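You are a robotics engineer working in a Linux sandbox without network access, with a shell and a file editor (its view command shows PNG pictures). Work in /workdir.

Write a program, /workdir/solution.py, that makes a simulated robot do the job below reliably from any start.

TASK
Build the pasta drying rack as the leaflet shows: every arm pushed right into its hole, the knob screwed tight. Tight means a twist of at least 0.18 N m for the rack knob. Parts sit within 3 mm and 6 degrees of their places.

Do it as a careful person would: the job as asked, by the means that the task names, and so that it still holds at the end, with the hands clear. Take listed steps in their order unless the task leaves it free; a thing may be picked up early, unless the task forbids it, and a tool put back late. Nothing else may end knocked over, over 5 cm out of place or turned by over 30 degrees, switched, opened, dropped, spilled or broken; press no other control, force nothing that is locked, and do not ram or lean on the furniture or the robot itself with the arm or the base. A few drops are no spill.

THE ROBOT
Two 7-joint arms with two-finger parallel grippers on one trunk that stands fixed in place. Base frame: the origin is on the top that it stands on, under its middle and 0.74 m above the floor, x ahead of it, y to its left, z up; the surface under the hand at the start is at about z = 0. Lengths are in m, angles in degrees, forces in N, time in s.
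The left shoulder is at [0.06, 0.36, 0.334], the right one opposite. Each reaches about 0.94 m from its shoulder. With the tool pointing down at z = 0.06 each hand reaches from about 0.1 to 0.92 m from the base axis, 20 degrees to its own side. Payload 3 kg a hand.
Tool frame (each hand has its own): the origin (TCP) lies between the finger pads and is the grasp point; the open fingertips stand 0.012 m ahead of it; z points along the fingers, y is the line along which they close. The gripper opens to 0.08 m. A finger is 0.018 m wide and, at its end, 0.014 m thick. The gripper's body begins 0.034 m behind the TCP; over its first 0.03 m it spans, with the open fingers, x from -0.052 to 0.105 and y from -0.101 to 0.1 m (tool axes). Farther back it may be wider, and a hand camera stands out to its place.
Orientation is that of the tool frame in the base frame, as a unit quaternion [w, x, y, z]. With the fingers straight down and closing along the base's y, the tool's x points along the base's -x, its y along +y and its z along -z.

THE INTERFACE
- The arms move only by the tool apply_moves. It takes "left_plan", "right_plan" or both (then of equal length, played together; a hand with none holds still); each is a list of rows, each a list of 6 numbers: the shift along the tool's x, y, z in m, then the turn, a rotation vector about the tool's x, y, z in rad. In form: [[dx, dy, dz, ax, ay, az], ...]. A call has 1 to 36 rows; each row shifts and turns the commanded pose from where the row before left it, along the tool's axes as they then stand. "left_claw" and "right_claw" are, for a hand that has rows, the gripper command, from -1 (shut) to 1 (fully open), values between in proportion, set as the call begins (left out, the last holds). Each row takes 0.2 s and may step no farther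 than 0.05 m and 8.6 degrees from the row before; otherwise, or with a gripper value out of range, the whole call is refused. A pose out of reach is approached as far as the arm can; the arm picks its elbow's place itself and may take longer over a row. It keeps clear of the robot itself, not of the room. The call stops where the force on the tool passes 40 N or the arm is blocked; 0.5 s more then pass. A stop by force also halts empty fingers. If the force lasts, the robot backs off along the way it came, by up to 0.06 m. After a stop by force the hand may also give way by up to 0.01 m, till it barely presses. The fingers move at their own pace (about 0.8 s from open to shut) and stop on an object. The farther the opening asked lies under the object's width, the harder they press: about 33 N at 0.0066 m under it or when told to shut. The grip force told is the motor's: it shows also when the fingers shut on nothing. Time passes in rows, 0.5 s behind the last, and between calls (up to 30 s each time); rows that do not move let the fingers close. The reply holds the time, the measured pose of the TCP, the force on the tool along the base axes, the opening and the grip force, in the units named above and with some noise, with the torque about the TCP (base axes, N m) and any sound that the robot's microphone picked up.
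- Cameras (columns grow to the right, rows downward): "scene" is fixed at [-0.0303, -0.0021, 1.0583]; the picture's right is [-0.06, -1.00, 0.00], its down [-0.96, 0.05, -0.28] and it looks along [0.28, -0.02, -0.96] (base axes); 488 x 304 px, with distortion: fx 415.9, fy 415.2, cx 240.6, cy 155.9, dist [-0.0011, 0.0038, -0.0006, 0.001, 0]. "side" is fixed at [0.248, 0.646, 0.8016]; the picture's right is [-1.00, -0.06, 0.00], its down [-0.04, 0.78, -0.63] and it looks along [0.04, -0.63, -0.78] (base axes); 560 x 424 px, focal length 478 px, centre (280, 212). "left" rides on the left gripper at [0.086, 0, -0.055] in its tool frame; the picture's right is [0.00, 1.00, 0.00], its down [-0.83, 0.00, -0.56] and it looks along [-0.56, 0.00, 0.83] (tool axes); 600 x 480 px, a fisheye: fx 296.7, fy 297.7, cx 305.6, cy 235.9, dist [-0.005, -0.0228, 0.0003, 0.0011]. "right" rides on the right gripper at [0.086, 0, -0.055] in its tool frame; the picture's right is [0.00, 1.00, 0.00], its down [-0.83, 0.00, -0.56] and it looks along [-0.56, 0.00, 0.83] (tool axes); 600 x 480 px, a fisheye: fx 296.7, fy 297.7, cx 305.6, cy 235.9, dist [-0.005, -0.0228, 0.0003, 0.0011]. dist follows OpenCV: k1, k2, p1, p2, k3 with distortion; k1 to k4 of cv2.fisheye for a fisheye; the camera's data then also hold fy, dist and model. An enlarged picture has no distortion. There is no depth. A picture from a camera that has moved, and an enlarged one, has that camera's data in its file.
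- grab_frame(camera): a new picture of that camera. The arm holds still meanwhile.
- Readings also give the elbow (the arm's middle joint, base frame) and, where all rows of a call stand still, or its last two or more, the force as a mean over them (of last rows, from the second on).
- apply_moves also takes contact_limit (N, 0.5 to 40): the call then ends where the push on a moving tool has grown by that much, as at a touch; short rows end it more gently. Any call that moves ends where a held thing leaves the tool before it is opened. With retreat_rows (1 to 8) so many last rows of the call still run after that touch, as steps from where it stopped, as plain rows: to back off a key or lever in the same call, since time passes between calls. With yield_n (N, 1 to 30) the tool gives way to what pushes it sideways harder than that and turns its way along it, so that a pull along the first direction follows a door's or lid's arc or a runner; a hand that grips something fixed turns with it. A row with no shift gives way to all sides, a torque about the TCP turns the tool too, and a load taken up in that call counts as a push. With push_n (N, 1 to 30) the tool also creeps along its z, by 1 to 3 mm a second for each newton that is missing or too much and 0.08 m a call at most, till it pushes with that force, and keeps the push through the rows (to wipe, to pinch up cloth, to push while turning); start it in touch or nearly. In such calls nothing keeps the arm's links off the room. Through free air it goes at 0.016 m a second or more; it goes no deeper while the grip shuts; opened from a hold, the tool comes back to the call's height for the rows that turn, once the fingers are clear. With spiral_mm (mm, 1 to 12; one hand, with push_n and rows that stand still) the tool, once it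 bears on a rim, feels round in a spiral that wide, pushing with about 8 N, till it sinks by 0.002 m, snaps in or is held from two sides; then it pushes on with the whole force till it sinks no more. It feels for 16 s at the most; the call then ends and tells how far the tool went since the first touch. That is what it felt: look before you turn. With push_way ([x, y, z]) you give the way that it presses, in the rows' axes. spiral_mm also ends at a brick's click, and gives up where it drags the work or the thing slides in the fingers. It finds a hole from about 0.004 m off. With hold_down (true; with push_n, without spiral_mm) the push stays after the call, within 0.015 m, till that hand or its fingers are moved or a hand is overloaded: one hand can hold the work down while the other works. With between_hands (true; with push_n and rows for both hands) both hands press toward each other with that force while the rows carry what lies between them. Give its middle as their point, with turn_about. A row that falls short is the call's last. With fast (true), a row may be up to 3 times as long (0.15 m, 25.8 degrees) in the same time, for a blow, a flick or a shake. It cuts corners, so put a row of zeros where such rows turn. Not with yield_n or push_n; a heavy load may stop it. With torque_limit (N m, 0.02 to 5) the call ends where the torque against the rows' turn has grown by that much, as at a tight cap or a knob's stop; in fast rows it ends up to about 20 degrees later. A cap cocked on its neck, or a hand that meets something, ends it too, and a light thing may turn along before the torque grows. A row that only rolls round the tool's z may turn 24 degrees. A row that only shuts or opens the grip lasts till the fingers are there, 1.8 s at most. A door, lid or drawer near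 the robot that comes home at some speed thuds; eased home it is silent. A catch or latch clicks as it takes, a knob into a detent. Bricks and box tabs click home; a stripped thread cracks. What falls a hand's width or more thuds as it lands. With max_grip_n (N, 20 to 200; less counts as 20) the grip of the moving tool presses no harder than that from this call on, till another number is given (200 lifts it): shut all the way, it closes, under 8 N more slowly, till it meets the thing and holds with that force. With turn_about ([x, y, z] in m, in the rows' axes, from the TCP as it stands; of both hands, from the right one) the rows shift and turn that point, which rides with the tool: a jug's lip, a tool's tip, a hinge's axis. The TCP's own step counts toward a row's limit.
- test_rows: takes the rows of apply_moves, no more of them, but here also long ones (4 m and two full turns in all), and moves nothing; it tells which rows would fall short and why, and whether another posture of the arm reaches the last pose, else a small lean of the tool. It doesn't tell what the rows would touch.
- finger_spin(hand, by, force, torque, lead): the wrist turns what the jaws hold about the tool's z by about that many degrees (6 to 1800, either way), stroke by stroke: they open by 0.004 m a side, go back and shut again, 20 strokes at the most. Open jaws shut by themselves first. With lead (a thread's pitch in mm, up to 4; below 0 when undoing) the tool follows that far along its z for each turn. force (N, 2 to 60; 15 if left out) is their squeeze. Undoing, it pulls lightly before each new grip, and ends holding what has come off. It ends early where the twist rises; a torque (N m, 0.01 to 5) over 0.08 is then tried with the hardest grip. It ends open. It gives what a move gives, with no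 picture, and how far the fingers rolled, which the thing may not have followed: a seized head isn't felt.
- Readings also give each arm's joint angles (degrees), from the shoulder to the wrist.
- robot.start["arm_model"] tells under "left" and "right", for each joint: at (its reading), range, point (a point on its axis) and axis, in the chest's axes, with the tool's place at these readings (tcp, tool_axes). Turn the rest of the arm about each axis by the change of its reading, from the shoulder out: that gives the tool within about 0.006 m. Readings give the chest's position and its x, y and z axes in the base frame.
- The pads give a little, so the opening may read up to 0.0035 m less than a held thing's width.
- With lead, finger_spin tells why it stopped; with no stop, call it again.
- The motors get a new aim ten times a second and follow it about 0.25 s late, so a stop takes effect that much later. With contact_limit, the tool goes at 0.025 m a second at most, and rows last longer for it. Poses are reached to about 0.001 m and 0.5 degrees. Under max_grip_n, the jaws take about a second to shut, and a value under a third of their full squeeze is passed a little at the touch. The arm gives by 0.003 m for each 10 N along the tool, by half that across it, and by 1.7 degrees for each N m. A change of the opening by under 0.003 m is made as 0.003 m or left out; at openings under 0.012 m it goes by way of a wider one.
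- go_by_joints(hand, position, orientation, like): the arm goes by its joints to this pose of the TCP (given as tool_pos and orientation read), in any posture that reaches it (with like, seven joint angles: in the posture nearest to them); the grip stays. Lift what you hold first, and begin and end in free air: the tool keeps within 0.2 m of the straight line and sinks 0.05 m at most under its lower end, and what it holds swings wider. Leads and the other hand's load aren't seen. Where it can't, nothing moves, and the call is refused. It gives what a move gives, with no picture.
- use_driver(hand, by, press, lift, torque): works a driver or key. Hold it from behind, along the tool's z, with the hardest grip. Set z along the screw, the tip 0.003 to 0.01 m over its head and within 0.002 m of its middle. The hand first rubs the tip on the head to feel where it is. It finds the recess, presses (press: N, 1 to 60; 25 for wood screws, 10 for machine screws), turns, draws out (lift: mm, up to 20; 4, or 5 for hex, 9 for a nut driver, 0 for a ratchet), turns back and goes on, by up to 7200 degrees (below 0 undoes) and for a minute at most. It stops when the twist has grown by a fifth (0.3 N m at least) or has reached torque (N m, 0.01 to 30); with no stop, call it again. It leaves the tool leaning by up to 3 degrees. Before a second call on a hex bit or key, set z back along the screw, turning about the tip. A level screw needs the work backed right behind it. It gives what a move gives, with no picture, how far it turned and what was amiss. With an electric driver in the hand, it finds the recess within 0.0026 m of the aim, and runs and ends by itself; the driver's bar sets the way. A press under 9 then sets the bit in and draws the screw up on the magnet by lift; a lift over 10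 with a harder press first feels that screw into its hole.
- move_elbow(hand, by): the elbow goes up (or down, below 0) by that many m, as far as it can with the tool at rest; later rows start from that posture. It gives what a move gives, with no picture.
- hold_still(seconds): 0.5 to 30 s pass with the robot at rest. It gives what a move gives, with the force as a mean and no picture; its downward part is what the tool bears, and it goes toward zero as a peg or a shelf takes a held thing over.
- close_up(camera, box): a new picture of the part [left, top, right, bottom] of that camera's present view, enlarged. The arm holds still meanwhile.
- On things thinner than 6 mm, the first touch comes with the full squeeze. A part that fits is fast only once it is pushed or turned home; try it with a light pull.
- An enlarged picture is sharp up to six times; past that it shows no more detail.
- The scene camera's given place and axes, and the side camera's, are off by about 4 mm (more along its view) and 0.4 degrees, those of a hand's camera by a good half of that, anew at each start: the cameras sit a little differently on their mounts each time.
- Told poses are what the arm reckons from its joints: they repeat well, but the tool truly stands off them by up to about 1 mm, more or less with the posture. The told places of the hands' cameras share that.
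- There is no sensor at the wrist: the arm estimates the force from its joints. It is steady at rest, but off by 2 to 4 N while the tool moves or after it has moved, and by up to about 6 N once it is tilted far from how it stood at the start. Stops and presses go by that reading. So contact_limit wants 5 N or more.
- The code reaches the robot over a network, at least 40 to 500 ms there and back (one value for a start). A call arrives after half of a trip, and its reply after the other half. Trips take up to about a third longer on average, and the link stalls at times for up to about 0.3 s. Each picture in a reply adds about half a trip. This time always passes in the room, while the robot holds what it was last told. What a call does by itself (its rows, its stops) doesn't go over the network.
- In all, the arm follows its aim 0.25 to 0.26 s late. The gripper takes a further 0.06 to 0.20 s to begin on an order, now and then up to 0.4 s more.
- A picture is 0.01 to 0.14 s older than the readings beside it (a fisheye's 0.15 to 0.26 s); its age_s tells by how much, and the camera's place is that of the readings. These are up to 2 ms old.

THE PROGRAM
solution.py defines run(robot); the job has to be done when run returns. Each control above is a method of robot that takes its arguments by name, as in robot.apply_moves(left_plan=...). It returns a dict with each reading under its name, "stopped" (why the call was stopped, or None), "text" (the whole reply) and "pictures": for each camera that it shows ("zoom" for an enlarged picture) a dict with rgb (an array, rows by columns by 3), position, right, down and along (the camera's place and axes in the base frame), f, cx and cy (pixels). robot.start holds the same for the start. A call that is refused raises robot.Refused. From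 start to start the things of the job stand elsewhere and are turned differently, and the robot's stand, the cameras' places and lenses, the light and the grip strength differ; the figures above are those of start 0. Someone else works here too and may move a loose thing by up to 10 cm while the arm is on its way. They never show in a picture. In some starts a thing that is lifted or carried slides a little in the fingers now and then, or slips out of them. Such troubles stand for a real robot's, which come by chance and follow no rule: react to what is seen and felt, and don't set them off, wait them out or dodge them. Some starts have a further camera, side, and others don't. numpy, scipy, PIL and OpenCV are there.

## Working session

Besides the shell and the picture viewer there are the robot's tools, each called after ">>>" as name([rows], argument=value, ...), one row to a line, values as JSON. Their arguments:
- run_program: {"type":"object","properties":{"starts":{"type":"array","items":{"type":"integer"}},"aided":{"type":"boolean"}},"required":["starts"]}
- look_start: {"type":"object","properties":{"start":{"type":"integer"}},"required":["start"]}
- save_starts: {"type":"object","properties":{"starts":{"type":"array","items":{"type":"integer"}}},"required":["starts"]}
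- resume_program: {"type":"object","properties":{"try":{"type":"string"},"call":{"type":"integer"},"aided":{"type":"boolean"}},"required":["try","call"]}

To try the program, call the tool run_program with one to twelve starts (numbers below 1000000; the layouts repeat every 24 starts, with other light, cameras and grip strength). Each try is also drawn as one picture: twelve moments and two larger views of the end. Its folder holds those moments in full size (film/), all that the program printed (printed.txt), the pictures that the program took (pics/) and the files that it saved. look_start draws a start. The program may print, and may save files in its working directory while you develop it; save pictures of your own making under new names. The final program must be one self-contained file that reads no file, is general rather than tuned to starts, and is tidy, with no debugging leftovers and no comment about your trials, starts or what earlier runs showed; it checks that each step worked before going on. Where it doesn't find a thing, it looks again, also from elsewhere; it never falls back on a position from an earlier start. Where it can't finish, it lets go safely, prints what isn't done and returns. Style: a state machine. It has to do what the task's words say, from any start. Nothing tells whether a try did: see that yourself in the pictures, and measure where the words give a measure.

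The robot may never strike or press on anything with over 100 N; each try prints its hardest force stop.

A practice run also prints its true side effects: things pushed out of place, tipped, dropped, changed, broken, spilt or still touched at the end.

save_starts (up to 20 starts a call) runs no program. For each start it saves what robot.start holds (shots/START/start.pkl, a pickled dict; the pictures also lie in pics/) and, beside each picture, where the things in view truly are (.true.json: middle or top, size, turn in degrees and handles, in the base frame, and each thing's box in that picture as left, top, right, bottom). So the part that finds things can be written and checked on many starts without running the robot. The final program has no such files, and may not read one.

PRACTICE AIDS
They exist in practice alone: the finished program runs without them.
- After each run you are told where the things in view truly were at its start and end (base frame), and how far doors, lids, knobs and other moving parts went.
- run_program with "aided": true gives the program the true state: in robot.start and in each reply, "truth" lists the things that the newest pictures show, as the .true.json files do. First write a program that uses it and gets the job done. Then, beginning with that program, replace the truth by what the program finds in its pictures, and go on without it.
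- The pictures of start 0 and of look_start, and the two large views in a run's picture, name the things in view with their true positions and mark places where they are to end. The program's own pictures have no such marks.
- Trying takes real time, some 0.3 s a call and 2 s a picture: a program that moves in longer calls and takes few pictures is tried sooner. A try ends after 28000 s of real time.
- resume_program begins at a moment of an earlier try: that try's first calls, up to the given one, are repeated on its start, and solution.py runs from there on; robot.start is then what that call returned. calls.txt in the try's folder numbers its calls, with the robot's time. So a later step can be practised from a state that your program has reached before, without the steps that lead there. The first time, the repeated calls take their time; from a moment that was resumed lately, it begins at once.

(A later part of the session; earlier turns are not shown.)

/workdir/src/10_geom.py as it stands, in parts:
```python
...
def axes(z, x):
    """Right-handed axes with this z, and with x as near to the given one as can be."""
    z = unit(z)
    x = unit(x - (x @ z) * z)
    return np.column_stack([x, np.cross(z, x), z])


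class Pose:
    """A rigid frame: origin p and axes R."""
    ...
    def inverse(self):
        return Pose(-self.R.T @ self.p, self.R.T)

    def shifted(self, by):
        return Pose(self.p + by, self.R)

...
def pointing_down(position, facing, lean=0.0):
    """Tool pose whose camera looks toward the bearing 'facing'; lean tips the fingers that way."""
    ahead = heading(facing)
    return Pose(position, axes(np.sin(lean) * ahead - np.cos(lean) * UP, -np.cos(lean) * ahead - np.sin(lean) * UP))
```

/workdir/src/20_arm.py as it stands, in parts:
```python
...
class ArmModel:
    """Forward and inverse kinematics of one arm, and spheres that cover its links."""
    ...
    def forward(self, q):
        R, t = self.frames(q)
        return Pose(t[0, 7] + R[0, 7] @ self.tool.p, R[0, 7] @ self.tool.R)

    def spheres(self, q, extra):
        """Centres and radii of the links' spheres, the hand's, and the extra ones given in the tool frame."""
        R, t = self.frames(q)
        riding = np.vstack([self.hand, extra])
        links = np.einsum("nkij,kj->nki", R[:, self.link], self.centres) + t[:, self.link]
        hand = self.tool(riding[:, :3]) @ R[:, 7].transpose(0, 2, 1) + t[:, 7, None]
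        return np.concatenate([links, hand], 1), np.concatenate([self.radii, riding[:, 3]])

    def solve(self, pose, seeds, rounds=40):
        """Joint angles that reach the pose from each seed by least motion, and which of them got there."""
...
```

```bash
cd /workdir; cat > src/30_space.py <<'E'
# ---------------------------------------------------------------- obstacles and paths


class Obstacles:
    """Solids to keep clear of: rods (capsules), upright drums, boxes and the far sides of planes."""

    def __init__(self, rods=(), drums=(), boxes=(), planes=()):
        self.rods, self.drums, self.boxes, self.planes = list(rods), list(drums), list(boxes), list(planes)

    def __add__(self, other):
        return Obstacles(self.rods + other.rods, self.drums + other.drums,
                         self.boxes + other.boxes, self.planes + other.planes)

    def distance(self, points):
        """Distance from each point to the nearest solid."""
        shape, points = points.shape[:-1], points.reshape(-1, 3)
        best = np.full(len(points), 1.0)
        if self.rods:
            start, end, radius = (np.array(column) for column in zip(*self.rods))
            span = end - start
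            length2 = (span ** 2).sum(1) + 1e-12
            ahead = points @ span.T - (start * span).sum(1)
            share = np.clip(ahead / length2, 0, 1)
            apart2 = (points ** 2).sum(1)[:, None] - 2 * points @ start.T + (start ** 2).sum(1)
            best = (np.sqrt(np.maximum(apart2 - 2 * share * ahead + share ** 2 * length2, 0)) - radius).min(1)
        for pose, radius, half in self.drums:
            local = (points - pose.p) @ pose.R
            best = np.minimum(best, _outside(np.column_stack([np.hypot(*local.T[:2]) - radius, abs(local[:, 2]) - half])))
        for pose, half in self.boxes:
            best = np.minimum(best, _outside(abs((points - pose.p) @ pose.R) - half))
        for normal, level in self.planes:
            best = np.minimum(best, points @ normal - level)
        return best.reshape(shape)


def _outside(excess):
    return np.linalg.norm(np.maximum(excess, 0), axis=1) + np.minimum(excess.max(1), 0)


class Space:
    """Tells how freely one arm stands among the obstacles, and finds joint paths through them."""

    LINK_MARGIN = 0.012

    def __init__(self, arm, obstacles, extra):
        self.arm, self.obstacles, self.extra = arm, obstacles, extra
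        count = len(arm.link)
        link = np.concatenate([arm.link, np.full(len(arm.hand) + len(extra), 7)])
        self.moving = link > 1
        self.margin = np.where(np.arange(len(link)) < count, self.LINK_MARGIN, 0.0)
        self.pairs = np.nonzero(((link[:, None] >= 5) & (link[None] <= 2))
                                | ((link[:, None] == 7) & (link[None] <= 4)))

    def clearance(self, q):
        """Least gap of each posture to the obstacles and to the arm itself."""
        centres, radii = self.arm.spheres(q, self.extra)
        outer = self.obstacles.distance(centres[:, self.moving]) - (radii + self.margin)[self.moving]
        a, b = self.pairs
        inner = np.linalg.norm(centres[:, a] - centres[:, b], axis=2) - radii[a] - radii[b]
        return np.minimum(outer.min(1), inner.min(1))

    def passable(self, a, b, gap):
        """Whether the straight joint move keeps the gap, or near its ends as much as they have."""
        count = int(np.abs(b - a) @ [0.6, 0.6, 0.5, 0.5, 0.3, 0.3, 0.12] / 0.012) + 2
        path = np.linspace(a, b, count)
        clear = self.clearance(path)
        travelled = 0.002 * np.arange(count)
        needed = np.minimum(gap, np.minimum(clear[0] + travelled, clear[-1] + travelled[::-1]) - 0.003)
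        return bool((clear >= needed).all())

    def route(self, start, goal, rng, gap=0.02, rounds=150):
        """Postures to pass on the way to the goal (the last of them), or None."""
        if self.passable(start, goal, gap):
            return [goal]
        trees = ([[start]], [[goal]])
        for branches in trees:
            end = branches[0][0]
            here = self.arm.forward(end)
            for height in (0.06, 0.14, max(0.2, SAFE_HEIGHT - here.p[2])):
                raised, reached = self.arm.solve(here.shifted(height * UP), branches[-1][-1])
                if not reached[0] or not self.passable(branches[-1][-1], raised[0], gap):
                    break
                branches.append(branches[-1] + [raised[0]])
        if self.passable(trees[0][-1][-1], trees[1][-1][-1], gap):
            return self._shortened(trees[0][-1] + trees[1][-1][::-1], gap)
        for k in range(rounds):
            middle = (start + goal) / 2 if k % 3 else self.arm.easy
            samples = np.clip(middle + rng.normal(size=(12, 7)) * 0.25 * (1 + k / 30), self.arm.low + 0.1, self.arm.high - 0.1)
            clear = self.clearance(samples)
            if clear.max() < gap + 0.01:
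                continue
            sample, joined = samples[np.argmax(clear)], []
            for branches in trees:
                near = sorted(branches, key=lambda path: np.linalg.norm(path[-1] - sample))[:2]
                path = next((path + [sample] for path in near if self.passable(path[-1], sample, gap)), None)
                if path:
                    branches.append(path)
                    joined.append(path)
            if len(joined) == 2:
                return self._shortened(joined[0] + joined[1][-2::-1], gap)
        return None

    def _shortened(self, path, gap):
        out, at = [], 0
        while at < len(path) - 1:
            at = next((k for k in range(len(path) - 1, at + 1, -1) if self.passable(path[at], path[k], gap)), at + 1)
            out.append(path[at])
        return out
E
cat > src/05_const.py <<'E'

SAFE_HEIGHT = 0.36
E
cat > src/40_camera.py <<'E'
# ---------------------------------------------------------------- pictures


class Picture:
    """A picture with its camera: frame (x right, y down, z along the view) and lens."""

    def __init__(self, data, correction=None):
        self.rgb = data["rgb"]
        self.told = Pose(data["position"], axes(np.array(data["along"]), np.array(data["right"])))
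        self.frame = self.told * correction if correction else self.told
        self.focal = np.array([data["f"], data.get("fy", data["f"])])
        self.centre = np.array([data["cx"], data["cy"]]) - 0.5
        self.fisheye = data["dist"] if data.get("model") == "fisheye" else None
        self.size = np.array(self.rgb.shape[1::-1])

    def project(self, points, frame=None):
        frame = frame or self.frame
        local = (points - frame.p) @ frame.R
        if self.fisheye is None:
            return self.centre + self.focal * local[..., :2] / np.maximum(local[..., 2:], 1e-4)
        radius = np.linalg.norm(local[..., :2], axis=-1, keepdims=True) + 1e-12
        angle = np.arctan2(radius, local[..., 2:])
        bent = angle * np.polyval([*self.fisheye[::-1], 1], np.minimum(angle, 1.2) ** 2)
        return self.centre + self.focal * local[..., :2] * bent / radius
E
cat > src/50_body.py <<'E'
# ---------------------------------------------------------------- the robot


class Setback(Exception):
    """A step did not work; the state machine looks again and retries."""


class Body:
    """The robot's controls in terms of poses."""

    def __init__(self, robot):
        self.robot, self.reading = robot, robot.start
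        chest = Pose(robot.start["chest position"], np.array(robot.start["chest axes"]).T)
        self.arms = {hand: ArmModel(robot.start["arm_model"][hand], chest) for hand in HANDS}
        self.lens = {name: Picture(data) for name, data in robot.start["pictures"].items()}
        self.mount = {hand: self.pose(hand).inverse() * self.lens[hand].told for hand in HANDS}
        self.correction = {hand: Pose() for hand in HANDS}

    def pose(self, hand):
        w, x, y, z = self.reading[hand + "_orientation"]
        return Pose(self.reading[hand + "_tool_pos"], Rotation.from_quat([x, y, z, w]).as_matrix())

    def joints(self, hand):
        return np.radians(self.reading[hand + "_joint angles"])

    def opening(self, hand):
        return self.reading[hand + "_width"]

    def force(self, hand):
        return np.array(self.reading[hand + "_force"])

    def rest(self, seconds=0.5):
        self.reading = self.robot.hold_still(seconds=seconds)

    def swing(self, hand, q):
        """Goes by the joints to this posture."""
        pose = self.arms[hand].forward(q)
        x, y, z, w = Rotation.from_matrix(pose.R).as_quat()
        self.reading = self.robot.go_by_joints(hand=hand, position=pose.p.tolist(), like=np.degrees(q).tolist(),
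                                               orientation=[float(v) for v in (w, x, y, z)])
E
cat > dev/build.sh <<'E'
#!/bin/bash
# build.sh [extra file]: joins src/ into solution.py
cd /workdir
python3 - "$@" <<'P'
import glob,sys
files=sorted(glob.glob('src/[0-8]*.py'))+(sys.argv[1:] or sorted(glob.glob('src/9*.py')))
parts=[open(f).read().strip('\n') for f in files]
out=parts[0]+'\n\n'+parts[1]+'\n\n\n'+'\n\n\n'.join(parts[2:])+'\n'
open('solution.py','w').write(out)
P
E
chmod +x dev/build.sh
cat > dev/t_gbj.py <<'E'
import time
def run(robot):
    np.set_printoptions(precision=4,suppress=True,linewidth=200)
    b=Body(robot); rng=np.random.default_rng(0)
    def go(hand,pose,seed=None):
        A=b.arms[hand]
        q,ok=A.solve(pose,b.joints(hand) if seed is None else np.radians(seed)); t0=b.reading['time']; w=time.time(); q0=b.joints(hand)
        try:
            b.swing(hand,q[0])
            print(hand,ok,'dq',np.degrees(abs(q[0]-q0).max()).round(),'dt',round(b.reading['time']-t0,1),'real',round(time.time()-w,1),'qerr',np.degrees(b.joints(hand)-q[0]).round(1),'perr',b.pose(hand).p-pose.p,b.reading['stopped'],[l for l in b.reading['text'].split('\n') if not l.startswith(('time','left','right','chest'))])
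        except robot.Refused as e: print(hand,'REFUSED',pose.p,e)
    go('left',pointing_down([0.4,0.35,0.35],0))
    go('left',pointing_down([0.4,0.35,0.34],0))
    go('left',pointing_down([0.39,0.3,0.06],0))
    go('left',pointing_down([0.39,0.3,0.045],0))
    go('left',pointing_down([0.39,0.3,0.3],3))
    go('left',pointing_down([0.62,0.05,0.15],0))
    go('left',pointing_down([0.4,0.35,0.3],0))
    go('left',pointing_down([0.248,0.33,0.15],0),[0,13,0,165,160,2,-126])
    go('left',pointing_down([0.248,0.33,0.06],0))
    go('left',pointing_down([0.4,0.35,0.3],0),[0,-20,0,135,0,60,0])
    go('right',pointing_down([0.33,-0.25,0.15],0))
    go('right',pointing_down([0.33,0.16,0.15],0))
    go('right',pointing_down([0.33,-0.25,0.35],0))
    for i in range(3):
        w=time.time(); robot.close_up(camera='right',box=[200,100,400,300]); print('closeup',time.time()-w)
    w=time.time(); robot.grab_frame(camera='right'); print('grab',time.time()-w)
    w=time.time(); robot.hold_still(seconds=5); print('still5',time.time()-w)
    w=time.time(); robot.hold_still(seconds=0.5); print('still.5',time.time()-w)
E
dev/build.sh dev/t_gbj.py
```

```text
(no output)
```

>>> run_program(starts=[19], aided=true)

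```text
start 19: the program ran to its end; ended at 42 s after 19 calls; force stops 0; side effects: none; picture: runs/013_start19/film.png
truly, at the start (base frame, m): pasta rack stand middle [0.29, -0.016, 0.141], turned -179.0 degrees; green rack hub middle [0.146, 0.134, 0.013], turned 118.0 degrees; rack arm middle [0.39, 0.34, 0.024], turned 0.0 degrees; rack arm middle [0.396, -0.234, 0.024], turned 2.0 degrees; rack arm middle [0.39, 0.3, 0.024], turned 0.0 degrees; rack arm middle [0.397, -0.273, 0.024], turned 2.0 degrees; rack spacer middle [0.251, -0.23, 0.019], turned -111.0 degrees; white rack hub middle [0.248, 0.33, 0.021], turned -60.0 degrees; rack arm middle [0.39, 0.26, 0.024], turned 0.0 degrees; rack arm middle [0.398, -0.313, 0.024], turned 2.0 degrees; rack arm middle [0.39, 0.22, 0.024], turned 0.0 degrees; rack arm middle [0.4, -0.353, 0.024], turned 2.0 degrees; rack spacer middle [0.361, -0.192, 0.016], turned 17.0 degrees; red rack hub middle [0.248, 0.24, 0.021], turned -30.0 degrees; rack arm middle [0.39, 0.18, 0.024], turned 0.0 degrees; rack arm middle [0.401, -0.393, 0.024], turned 2.0 degrees
truly, at the end (base frame, m): pasta rack stand middle [0.244, -0.001, 0.141], turned 147.0 degrees; green rack hub middle [0.146, 0.134, 0.013], turned 118.0 degrees; rack arm middle [0.39, 0.34, 0.024], turned 0.0 degrees; rack arm middle [0.396, -0.234, 0.024], turned 2.0 degrees; rack arm middle [0.39, 0.3, 0.024], turned 0.0 degrees; rack arm middle [0.397, -0.273, 0.024], turned 2.0 degrees; rack spacer middle [0.251, -0.23, 0.019], turned -111.0 degrees; white rack hub middle [0.248, 0.33, 0.021], turned -60.0 degrees; rack arm middle [0.39, 0.26, 0.024], turned 0.0 degrees; rack arm middle [0.398, -0.313, 0.024], turned 2.0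 degrees; rack arm middle [0.39, 0.22, 0.024], turned 0.0 degrees; rack arm middle [0.4, -0.353, 0.024], turned 2.0 degrees; rack spacer middle [0.361, -0.192, 0.016], turned 17.0 degrees; red rack hub middle [0.248, 0.24, 0.021], turned -30.0 degrees; rack arm middle [0.39, 0.18, 0.024], turned 0.0 degrees; rack arm middle [0.401, -0.393, 0.024], turned 2.0 degrees
left [ True] dq 2.0 dt 0.9 real 0.5 qerr [-0.1 -0.2 -0.1  0.1  0.  -0.1 -0.1] perr [-0.0003  0.0006 -0.0003] None []
left [ True] dq 1.0 dt 1.1 real 0.5 qerr [-0.  -0.   0.   0.  -0.1 -0.1 -0. ] perr [ 0.      0.     -0.0004] None []
left [ True] dq 58.0 dt 2.3 real 1.1 qerr [-2.4 -0.   1.7 -0.  -3.6  0.   2.8] perr [ 0.0001 -0.0002  0.0001] None []
left [ True] dq 4.0 dt 1.2 real 0.5 qerr [ 0.9  0.  -0.9 -0.  -0.8  0.1  0.9] perr [-0.0002 -0.0003 -0.0001] None []
left [False] dq 110.0 dt 4.1 real 2.2 qerr [ 2.2  3.6  0.5  0.2 -1.6 -3.3  1.4] perr [0.0007 0.0129 0.0035] None []
left REFUSED [0.62 0.05 0.15] it found no way there; nothing moved
left [ True] dq 158.0 dt 4.9 real 2.2 qerr [ 3.1  3.5 -1.8  0.3 -2.8 -2.9  2.3] perr [ 0.0001 -0.0003  0.0004] None []
left [ True] dq 117.0 dt 4.4 real 2.3 qerr [ 3.3 -1.1 -2.4  0.4 -2.3 -0.3  3.2] perr [-0.0003 -0.0002  0.0001] None []
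left REFUSED [0.248 0.33  0.06 ] it found no way there; nothing moved
left [ True] dq 157.0 dt 5.2 real 2.2 qerr [-0.4  0.1  0.2  0.   0.3  0.  -0.2] perr [ 0.      0.0004 -0.0003] None []
right [ True] dq 60.0 dt 2.8 real 1.6 qerr [ 2.2  1.  -2.5  0.5 -2.1 -1.3  1.5] perr [-0.0005 -0.0005  0.0004] None []
right [ True] dq 77.0 dt 3.1 real 1.7 qerr [ 2.3 -1.6 -2.6 -0.2  2.7  1.1 -1.7] perr [-0.0002  0.0001  0.0002] None []
right [ True] dq 86.0 dt 3.4 real 2.2 qerr [ 4.5  1.5 -3.7 -0.2 -3.2  1.2  3. ] perr [-0.0001 -0.0003 -0.0002] None []
closeup 0.9018783569335938
closeup 0.9055135250091553
closeup 0.7954509258270264
grab 0.8796539306640625
still5 2.325098752975464
still.5 0.7524943351745605
```

```bash
cd /workdir && ls && ls dev src && wc -l src/* dev/*.py && cat src/00_head.py src/05_const.py src/10_geom.py src/20_arm.py
```

```text
dev
pics
runs
shots
solution.py
src
start0
dev:
build.sh
lib0.py
m0.png
m1.png
mod.py
mont.py
t_gbj.py
tile.py
truth.py
v.png
v2.png
vis.py

src:
00_head.py
05_const.py
10_geom.py
20_arm.py
30_space.py
40_camera.py
50_body.py
    6 src/00_head.py
    2 src/05_const.py
   90 src/10_geom.py
  127 src/20_arm.py
  108 src/30_space.py
   24 src/40_camera.py
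   40 src/50_body.py
   71 dev/lib0.py
    5 dev/mod.py
   12 dev/mont.py
   29 dev/t_gbj.py
   17 dev/tile.py
   14 dev/truth.py
   46 dev/vis.py
  591 total
"""Builds the pasta drying rack."""

import cv2
import numpy as np
from scipy.optimize import least_squares
from scipy.spatial.transform import Rotation

SAFE_HEIGHT = 0.36
# ---------------------------------------------------------------- geometry

UP = np.array([0.0, 0.0, 1.0])
HANDS = ("left", "right")


def unit(v):
    v = np.asarray(v, float)
    return v / np.linalg.norm(v, axis=-1, keepdims=True)


def rot(vector):
    """Rotation matrix of a rotation vector."""
    return Rotation.from_rotvec(vector).as_matrix()


def rotvec(matrix):
    return Rotation.from_matrix(matrix).as_rotvec()


def heading(angle):
    """Level unit vector at this angle from the base's x."""
    return np.array([np.cos(angle), np.sin(angle), 0.0])


def bearing(v):
    return float(np.arctan2(v[1], v[0]))


def wrap(angle, period=2 * np.pi):
    return (angle + period / 2) % period - period / 2


def between(a, b):
    """Angle between two directions."""
    return float(np.arccos(np.clip(unit(a) @ unit(b), -1, 1)))


def flat(v):
    return np.array([v[0], v[1], 0.0])


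def axes(z, x):
    """Right-handed axes with this z, and with x as near to the given one as can be."""
    z = unit(z)
    x = unit(x - (x @ z) * z)
    return np.column_stack([x, np.cross(z, x), z])


class Pose:
    """A rigid frame: origin p and axes R."""

    def __init__(self, p=(0, 0, 0), R=None):
        self.p = np.array(p, float)
        self.R = np.eye(3) if R is None else np.array(R, float)

    x = property(lambda self: self.R[:, 0])
    y = property(lambda self: self.R[:, 1])
    z = property(lambda self: self.R[:, 2])

    def __mul__(self, other):
        return Pose(self.p + self.R @ other.p, self.R @ other.R)

    def __call__(self, points):
        return self.p + np.asarray(points, float) @ self.R.T

    def inverse(self):
        return Pose(-self.R.T @ self.p, self.R.T)

    def shifted(self, by):
        return Pose(self.p + by, self.R)

    def turned(self, vector, about=None):
        """This frame turned by a rotation vector (outer axes) about a point."""
        turn = rot(vector)
        about = self.p if about is None else about
        return Pose(about + turn @ (self.p - about), turn @ self.R)

    def toward(self, other, share):
        return Pose(self.p + share * (other.p - self.p), rot(share * rotvec(other.R @ self.R.T)) @ self.R)

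    def gap(self, other):
        """Distance and angle to another frame."""
        return np.linalg.norm(other.p - self.p), np.linalg.norm(rotvec(self.R.T @ other.R))


def pointing_down(position, facing, lean=0.0):
    """Tool pose whose camera looks toward the bearing 'facing'; lean tips the fingers that way."""
    ahead = heading(facing)
    return Pose(position, axes(np.sin(lean) * ahead - np.cos(lean) * UP, -np.cos(lean) * ahead - np.sin(lean) * UP))
# ---------------------------------------------------------------- arm model


def _hand_spheres():
    """Spheres (x, y, z, radius) round the gripper's body, its camera and the last link, in the tool frame."""
    out = [(0, y, z, 0.028) for y in np.linspace(-0.077, 0.077, 7) for z in (-0.058, -0.085)]
    out += [(0, y, -0.107, 0.02) for y in (-0.085, -0.055, 0.055, 0.085)]
    out += [(-0.035, 0, z, 0.024) for z in (-0.054, -0.07)]
    out += [(0.09, 0, -0.064, 0.022), (0.062, 0, -0.076, 0.012), (0.04, 0, -0.085, 0.012)]
    out += [(0, 0, z, 0.047) for z in (-0.125, -0.155)]
    out += [(0.048 * a, 0.048 * b, -0.13, 0.028) for a in (-1, 1) for b in (-1, 1)]
    return np.array(out)


def finger_spheres(opening):
    w = opening / 2
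    return np.array([(x, s * (w + y), z, r) for s in (-1, 1) for x in (-0.003, 0.003)
                     for y, z, r in ((0.007, 0.004, 0.008), (0.012, -0.008, 0.008), (0.019, -0.023, 0.01))])


class ArmModel:
    """Forward and inverse kinematics of one arm, and spheres that cover its links."""

    def __init__(self, data, chest):
        self.at = np.radians(data["at"])
        self.low, self.high = np.radians(data["range"]).T
        self.points = chest(data["point"])
        self.axes = unit(np.array(data["axis"]) @ chest.R.T)
        tool = chest.R @ np.array(data["tool_axes"]).T
        self.tool = Pose(chest(data["tcp"]), axes(tool[:, 2], tool[:, 0]))
        self.shoulder = self.points[1]
        self.cross = np.array([np.cross(np.eye(3), a) for a in self.axes])
        self.easy = np.radians([0, -20, 0, 135, 0, 60, 0])
        self._cover_links()

    def _cover_links(self):
        shoulder, upper, elbow, wrist = self.points[1:5]
        a2, a4 = self.axes[[1, 3]]
        a6 = -np.sign(shoulder[1]) * self.axes[5]
        fore = self.axes[4] * np.sign(self.axes[4] @ (wrist - elbow))
        foot = flat(shoulder)
        links = [
            [(foot + (-x, 0, 0.03), r) for x, r in ((0.0, 0.078), (0.06, 0.1))] + [(foot + 0.08 * UP, 0.07)]
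            + [(foot + z * UP, 0.062) for z in (0.12, 0.16, 0.2, 0.25)],
            [(shoulder + s * a2, 0.066) for s in (-0.066, 0, 0.066)],
            [(shoulder + t * (upper - shoulder), 0.064) for t in (0.25, 0.45)],
            [(shoulder + t * (upper - shoulder), 0.064) for t in (0.62, 0.8)]
            + [(elbow + s * a4, 0.064) for s in (-0.05, 0.05)],
            [(wrist - t * fore, 0.064) for t in (0.32, 0.26)],
            [(wrist - 0.2 * fore, 0.06), (wrist - 0.18 * fore + 0.05 * a6, 0.05), (wrist + 0.072 * a6, 0.058)]
            + [(wrist - t * fore + 0.085 * a6, 0.04) for t in (0.06, 0.115)],
            [(wrist, 0.058)] + [(self.tool((0, 0, z)), 0.054) for z in (-0.2, -0.25)],
        ]
        self.link = np.array([i for i, spheres in enumerate(links) for _ in spheres])
        self.centres = np.array([c for spheres in links for c, _ in spheres])
        self.radii = np.array([r for spheres in links for _, r in spheres])
        self.hand = _hand_spheres()

    def frames(self, q):
        """Turn and shift of each link (the foot first) from the model's own posture, for rows of joint angles."""
        q = np.atleast_2d(q) - self.at
        R = np.empty((len(q), 8, 3, 3))
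        t = np.zeros((len(q), 8, 3))
        R[:, 0] = np.eye(3)
        for i, K in enumerate(self.cross):
            turn = np.eye(3) + np.sin(q[:, i, None, None]) * K + (1 - np.cos(q[:, i, None, None])) * (K @ K)
            R[:, i + 1] = R[:, i] @ turn
            t[:, i + 1] = t[:, i] + (R[:, i] - R[:, i + 1]) @ self.points[i]
        return R, t

    def forward(self, q):
        R, t = self.frames(q)
        return Pose(t[0, 7] + R[0, 7] @ self.tool.p, R[0, 7] @ self.tool.R)

    def spheres(self, q, extra):
        """Centres and radii of the links' spheres, the hand's, and the extra ones given in the tool frame."""
        R, t = self.frames(q)
        riding = np.vstack([self.hand, extra])
        links = np.einsum("nkij,kj->nki", R[:, self.link], self.centres) + t[:, self.link]
        hand = self.tool(riding[:, :3]) @ R[:, 7].transpose(0, 2, 1) + t[:, 7, None]
        return np.concatenate([links, hand], 1), np.concatenate([self.radii, riding[:, 3]])

    def solve(self, pose, seeds, rounds=40):
        """Joint angles that reach the pose from each seed by least motion, and which of them got there."""
        q = np.atleast_2d(seeds).copy()
        low, high = self.low + 0.03, self.high - 0.03
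        for _ in range(rounds):
            R, t = self.frames(q)
            tcp = t[:, 7] + R[:, 7] @ self.tool.p
            error = np.hstack([pose.p - tcp, 0.25 * rotvec(pose.R @ (R[:, 7] @ self.tool.R).transpose(0, 2, 1))])
            size = np.linalg.norm(error, axis=1)
            if size.max() < 1e-4:
                break
            spin = np.einsum("nkij,kj->nki", R[:, :7], self.axes)
            lever = tcp[:, None] - np.einsum("nkij,kj->nki", R[:, :7], self.points) - t[:, :7]
            J = np.concatenate([np.cross(spin, lever), 0.25 * spin], 2)
            error *= np.minimum(1, 0.1 / (size + 1e-9))[:, None]
            for _ in range(2):
                step = (J @ np.linalg.solve(J.transpose(0, 2, 1) @ J + 2e-4 * np.eye(6), error[..., None]))[..., 0]
                J[((q <= low) & (step < 0)) | ((q >= high) & (step > 0))] = 0
            q = np.clip(q + step, low, high)
        return q, size < 5e-4

    def postures(self, pose, rng, count=48):
        """Different postures that reach the pose."""
        seeds = self.easy + rng.normal(size=(count, 7)) * [0.9, 0.5, 0.9, 0.2, 0.8, 0.4, 1.3]
        seeds[:, 0] += bearing(pose.p - self.shoulder) * self.axes[0, 2] * rng.uniform(0, 1, count)
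        q, reached = self.solve(pose, np.clip(seeds, self.low + 0.1, self.high - 0.1))
        return q[reached]

    def follow(self, q, poses):
        """Joint angles along straight moves through the poses, or None where the arm can't follow."""
        path, here = [q], self.forward(q)
        for pose in poses:
            distance, angle = here.gap(pose)
            count = int(max(distance / 0.015, angle / 0.1)) + 1
            for k in range(1, count + 1):
                step, reached = self.solve(here.toward(pose, k / count), path[-1], 12)
                if not reached[0] or np.abs(step[0] - path[-1]).max() > 0.35:
                    return None
                path.append(step[0])
            here = pose

    def slack(self, q):
        """How far each posture is from its nearest joint limit."""
        return np.minimum(q - self.low, self.high - q).min(-1)
```

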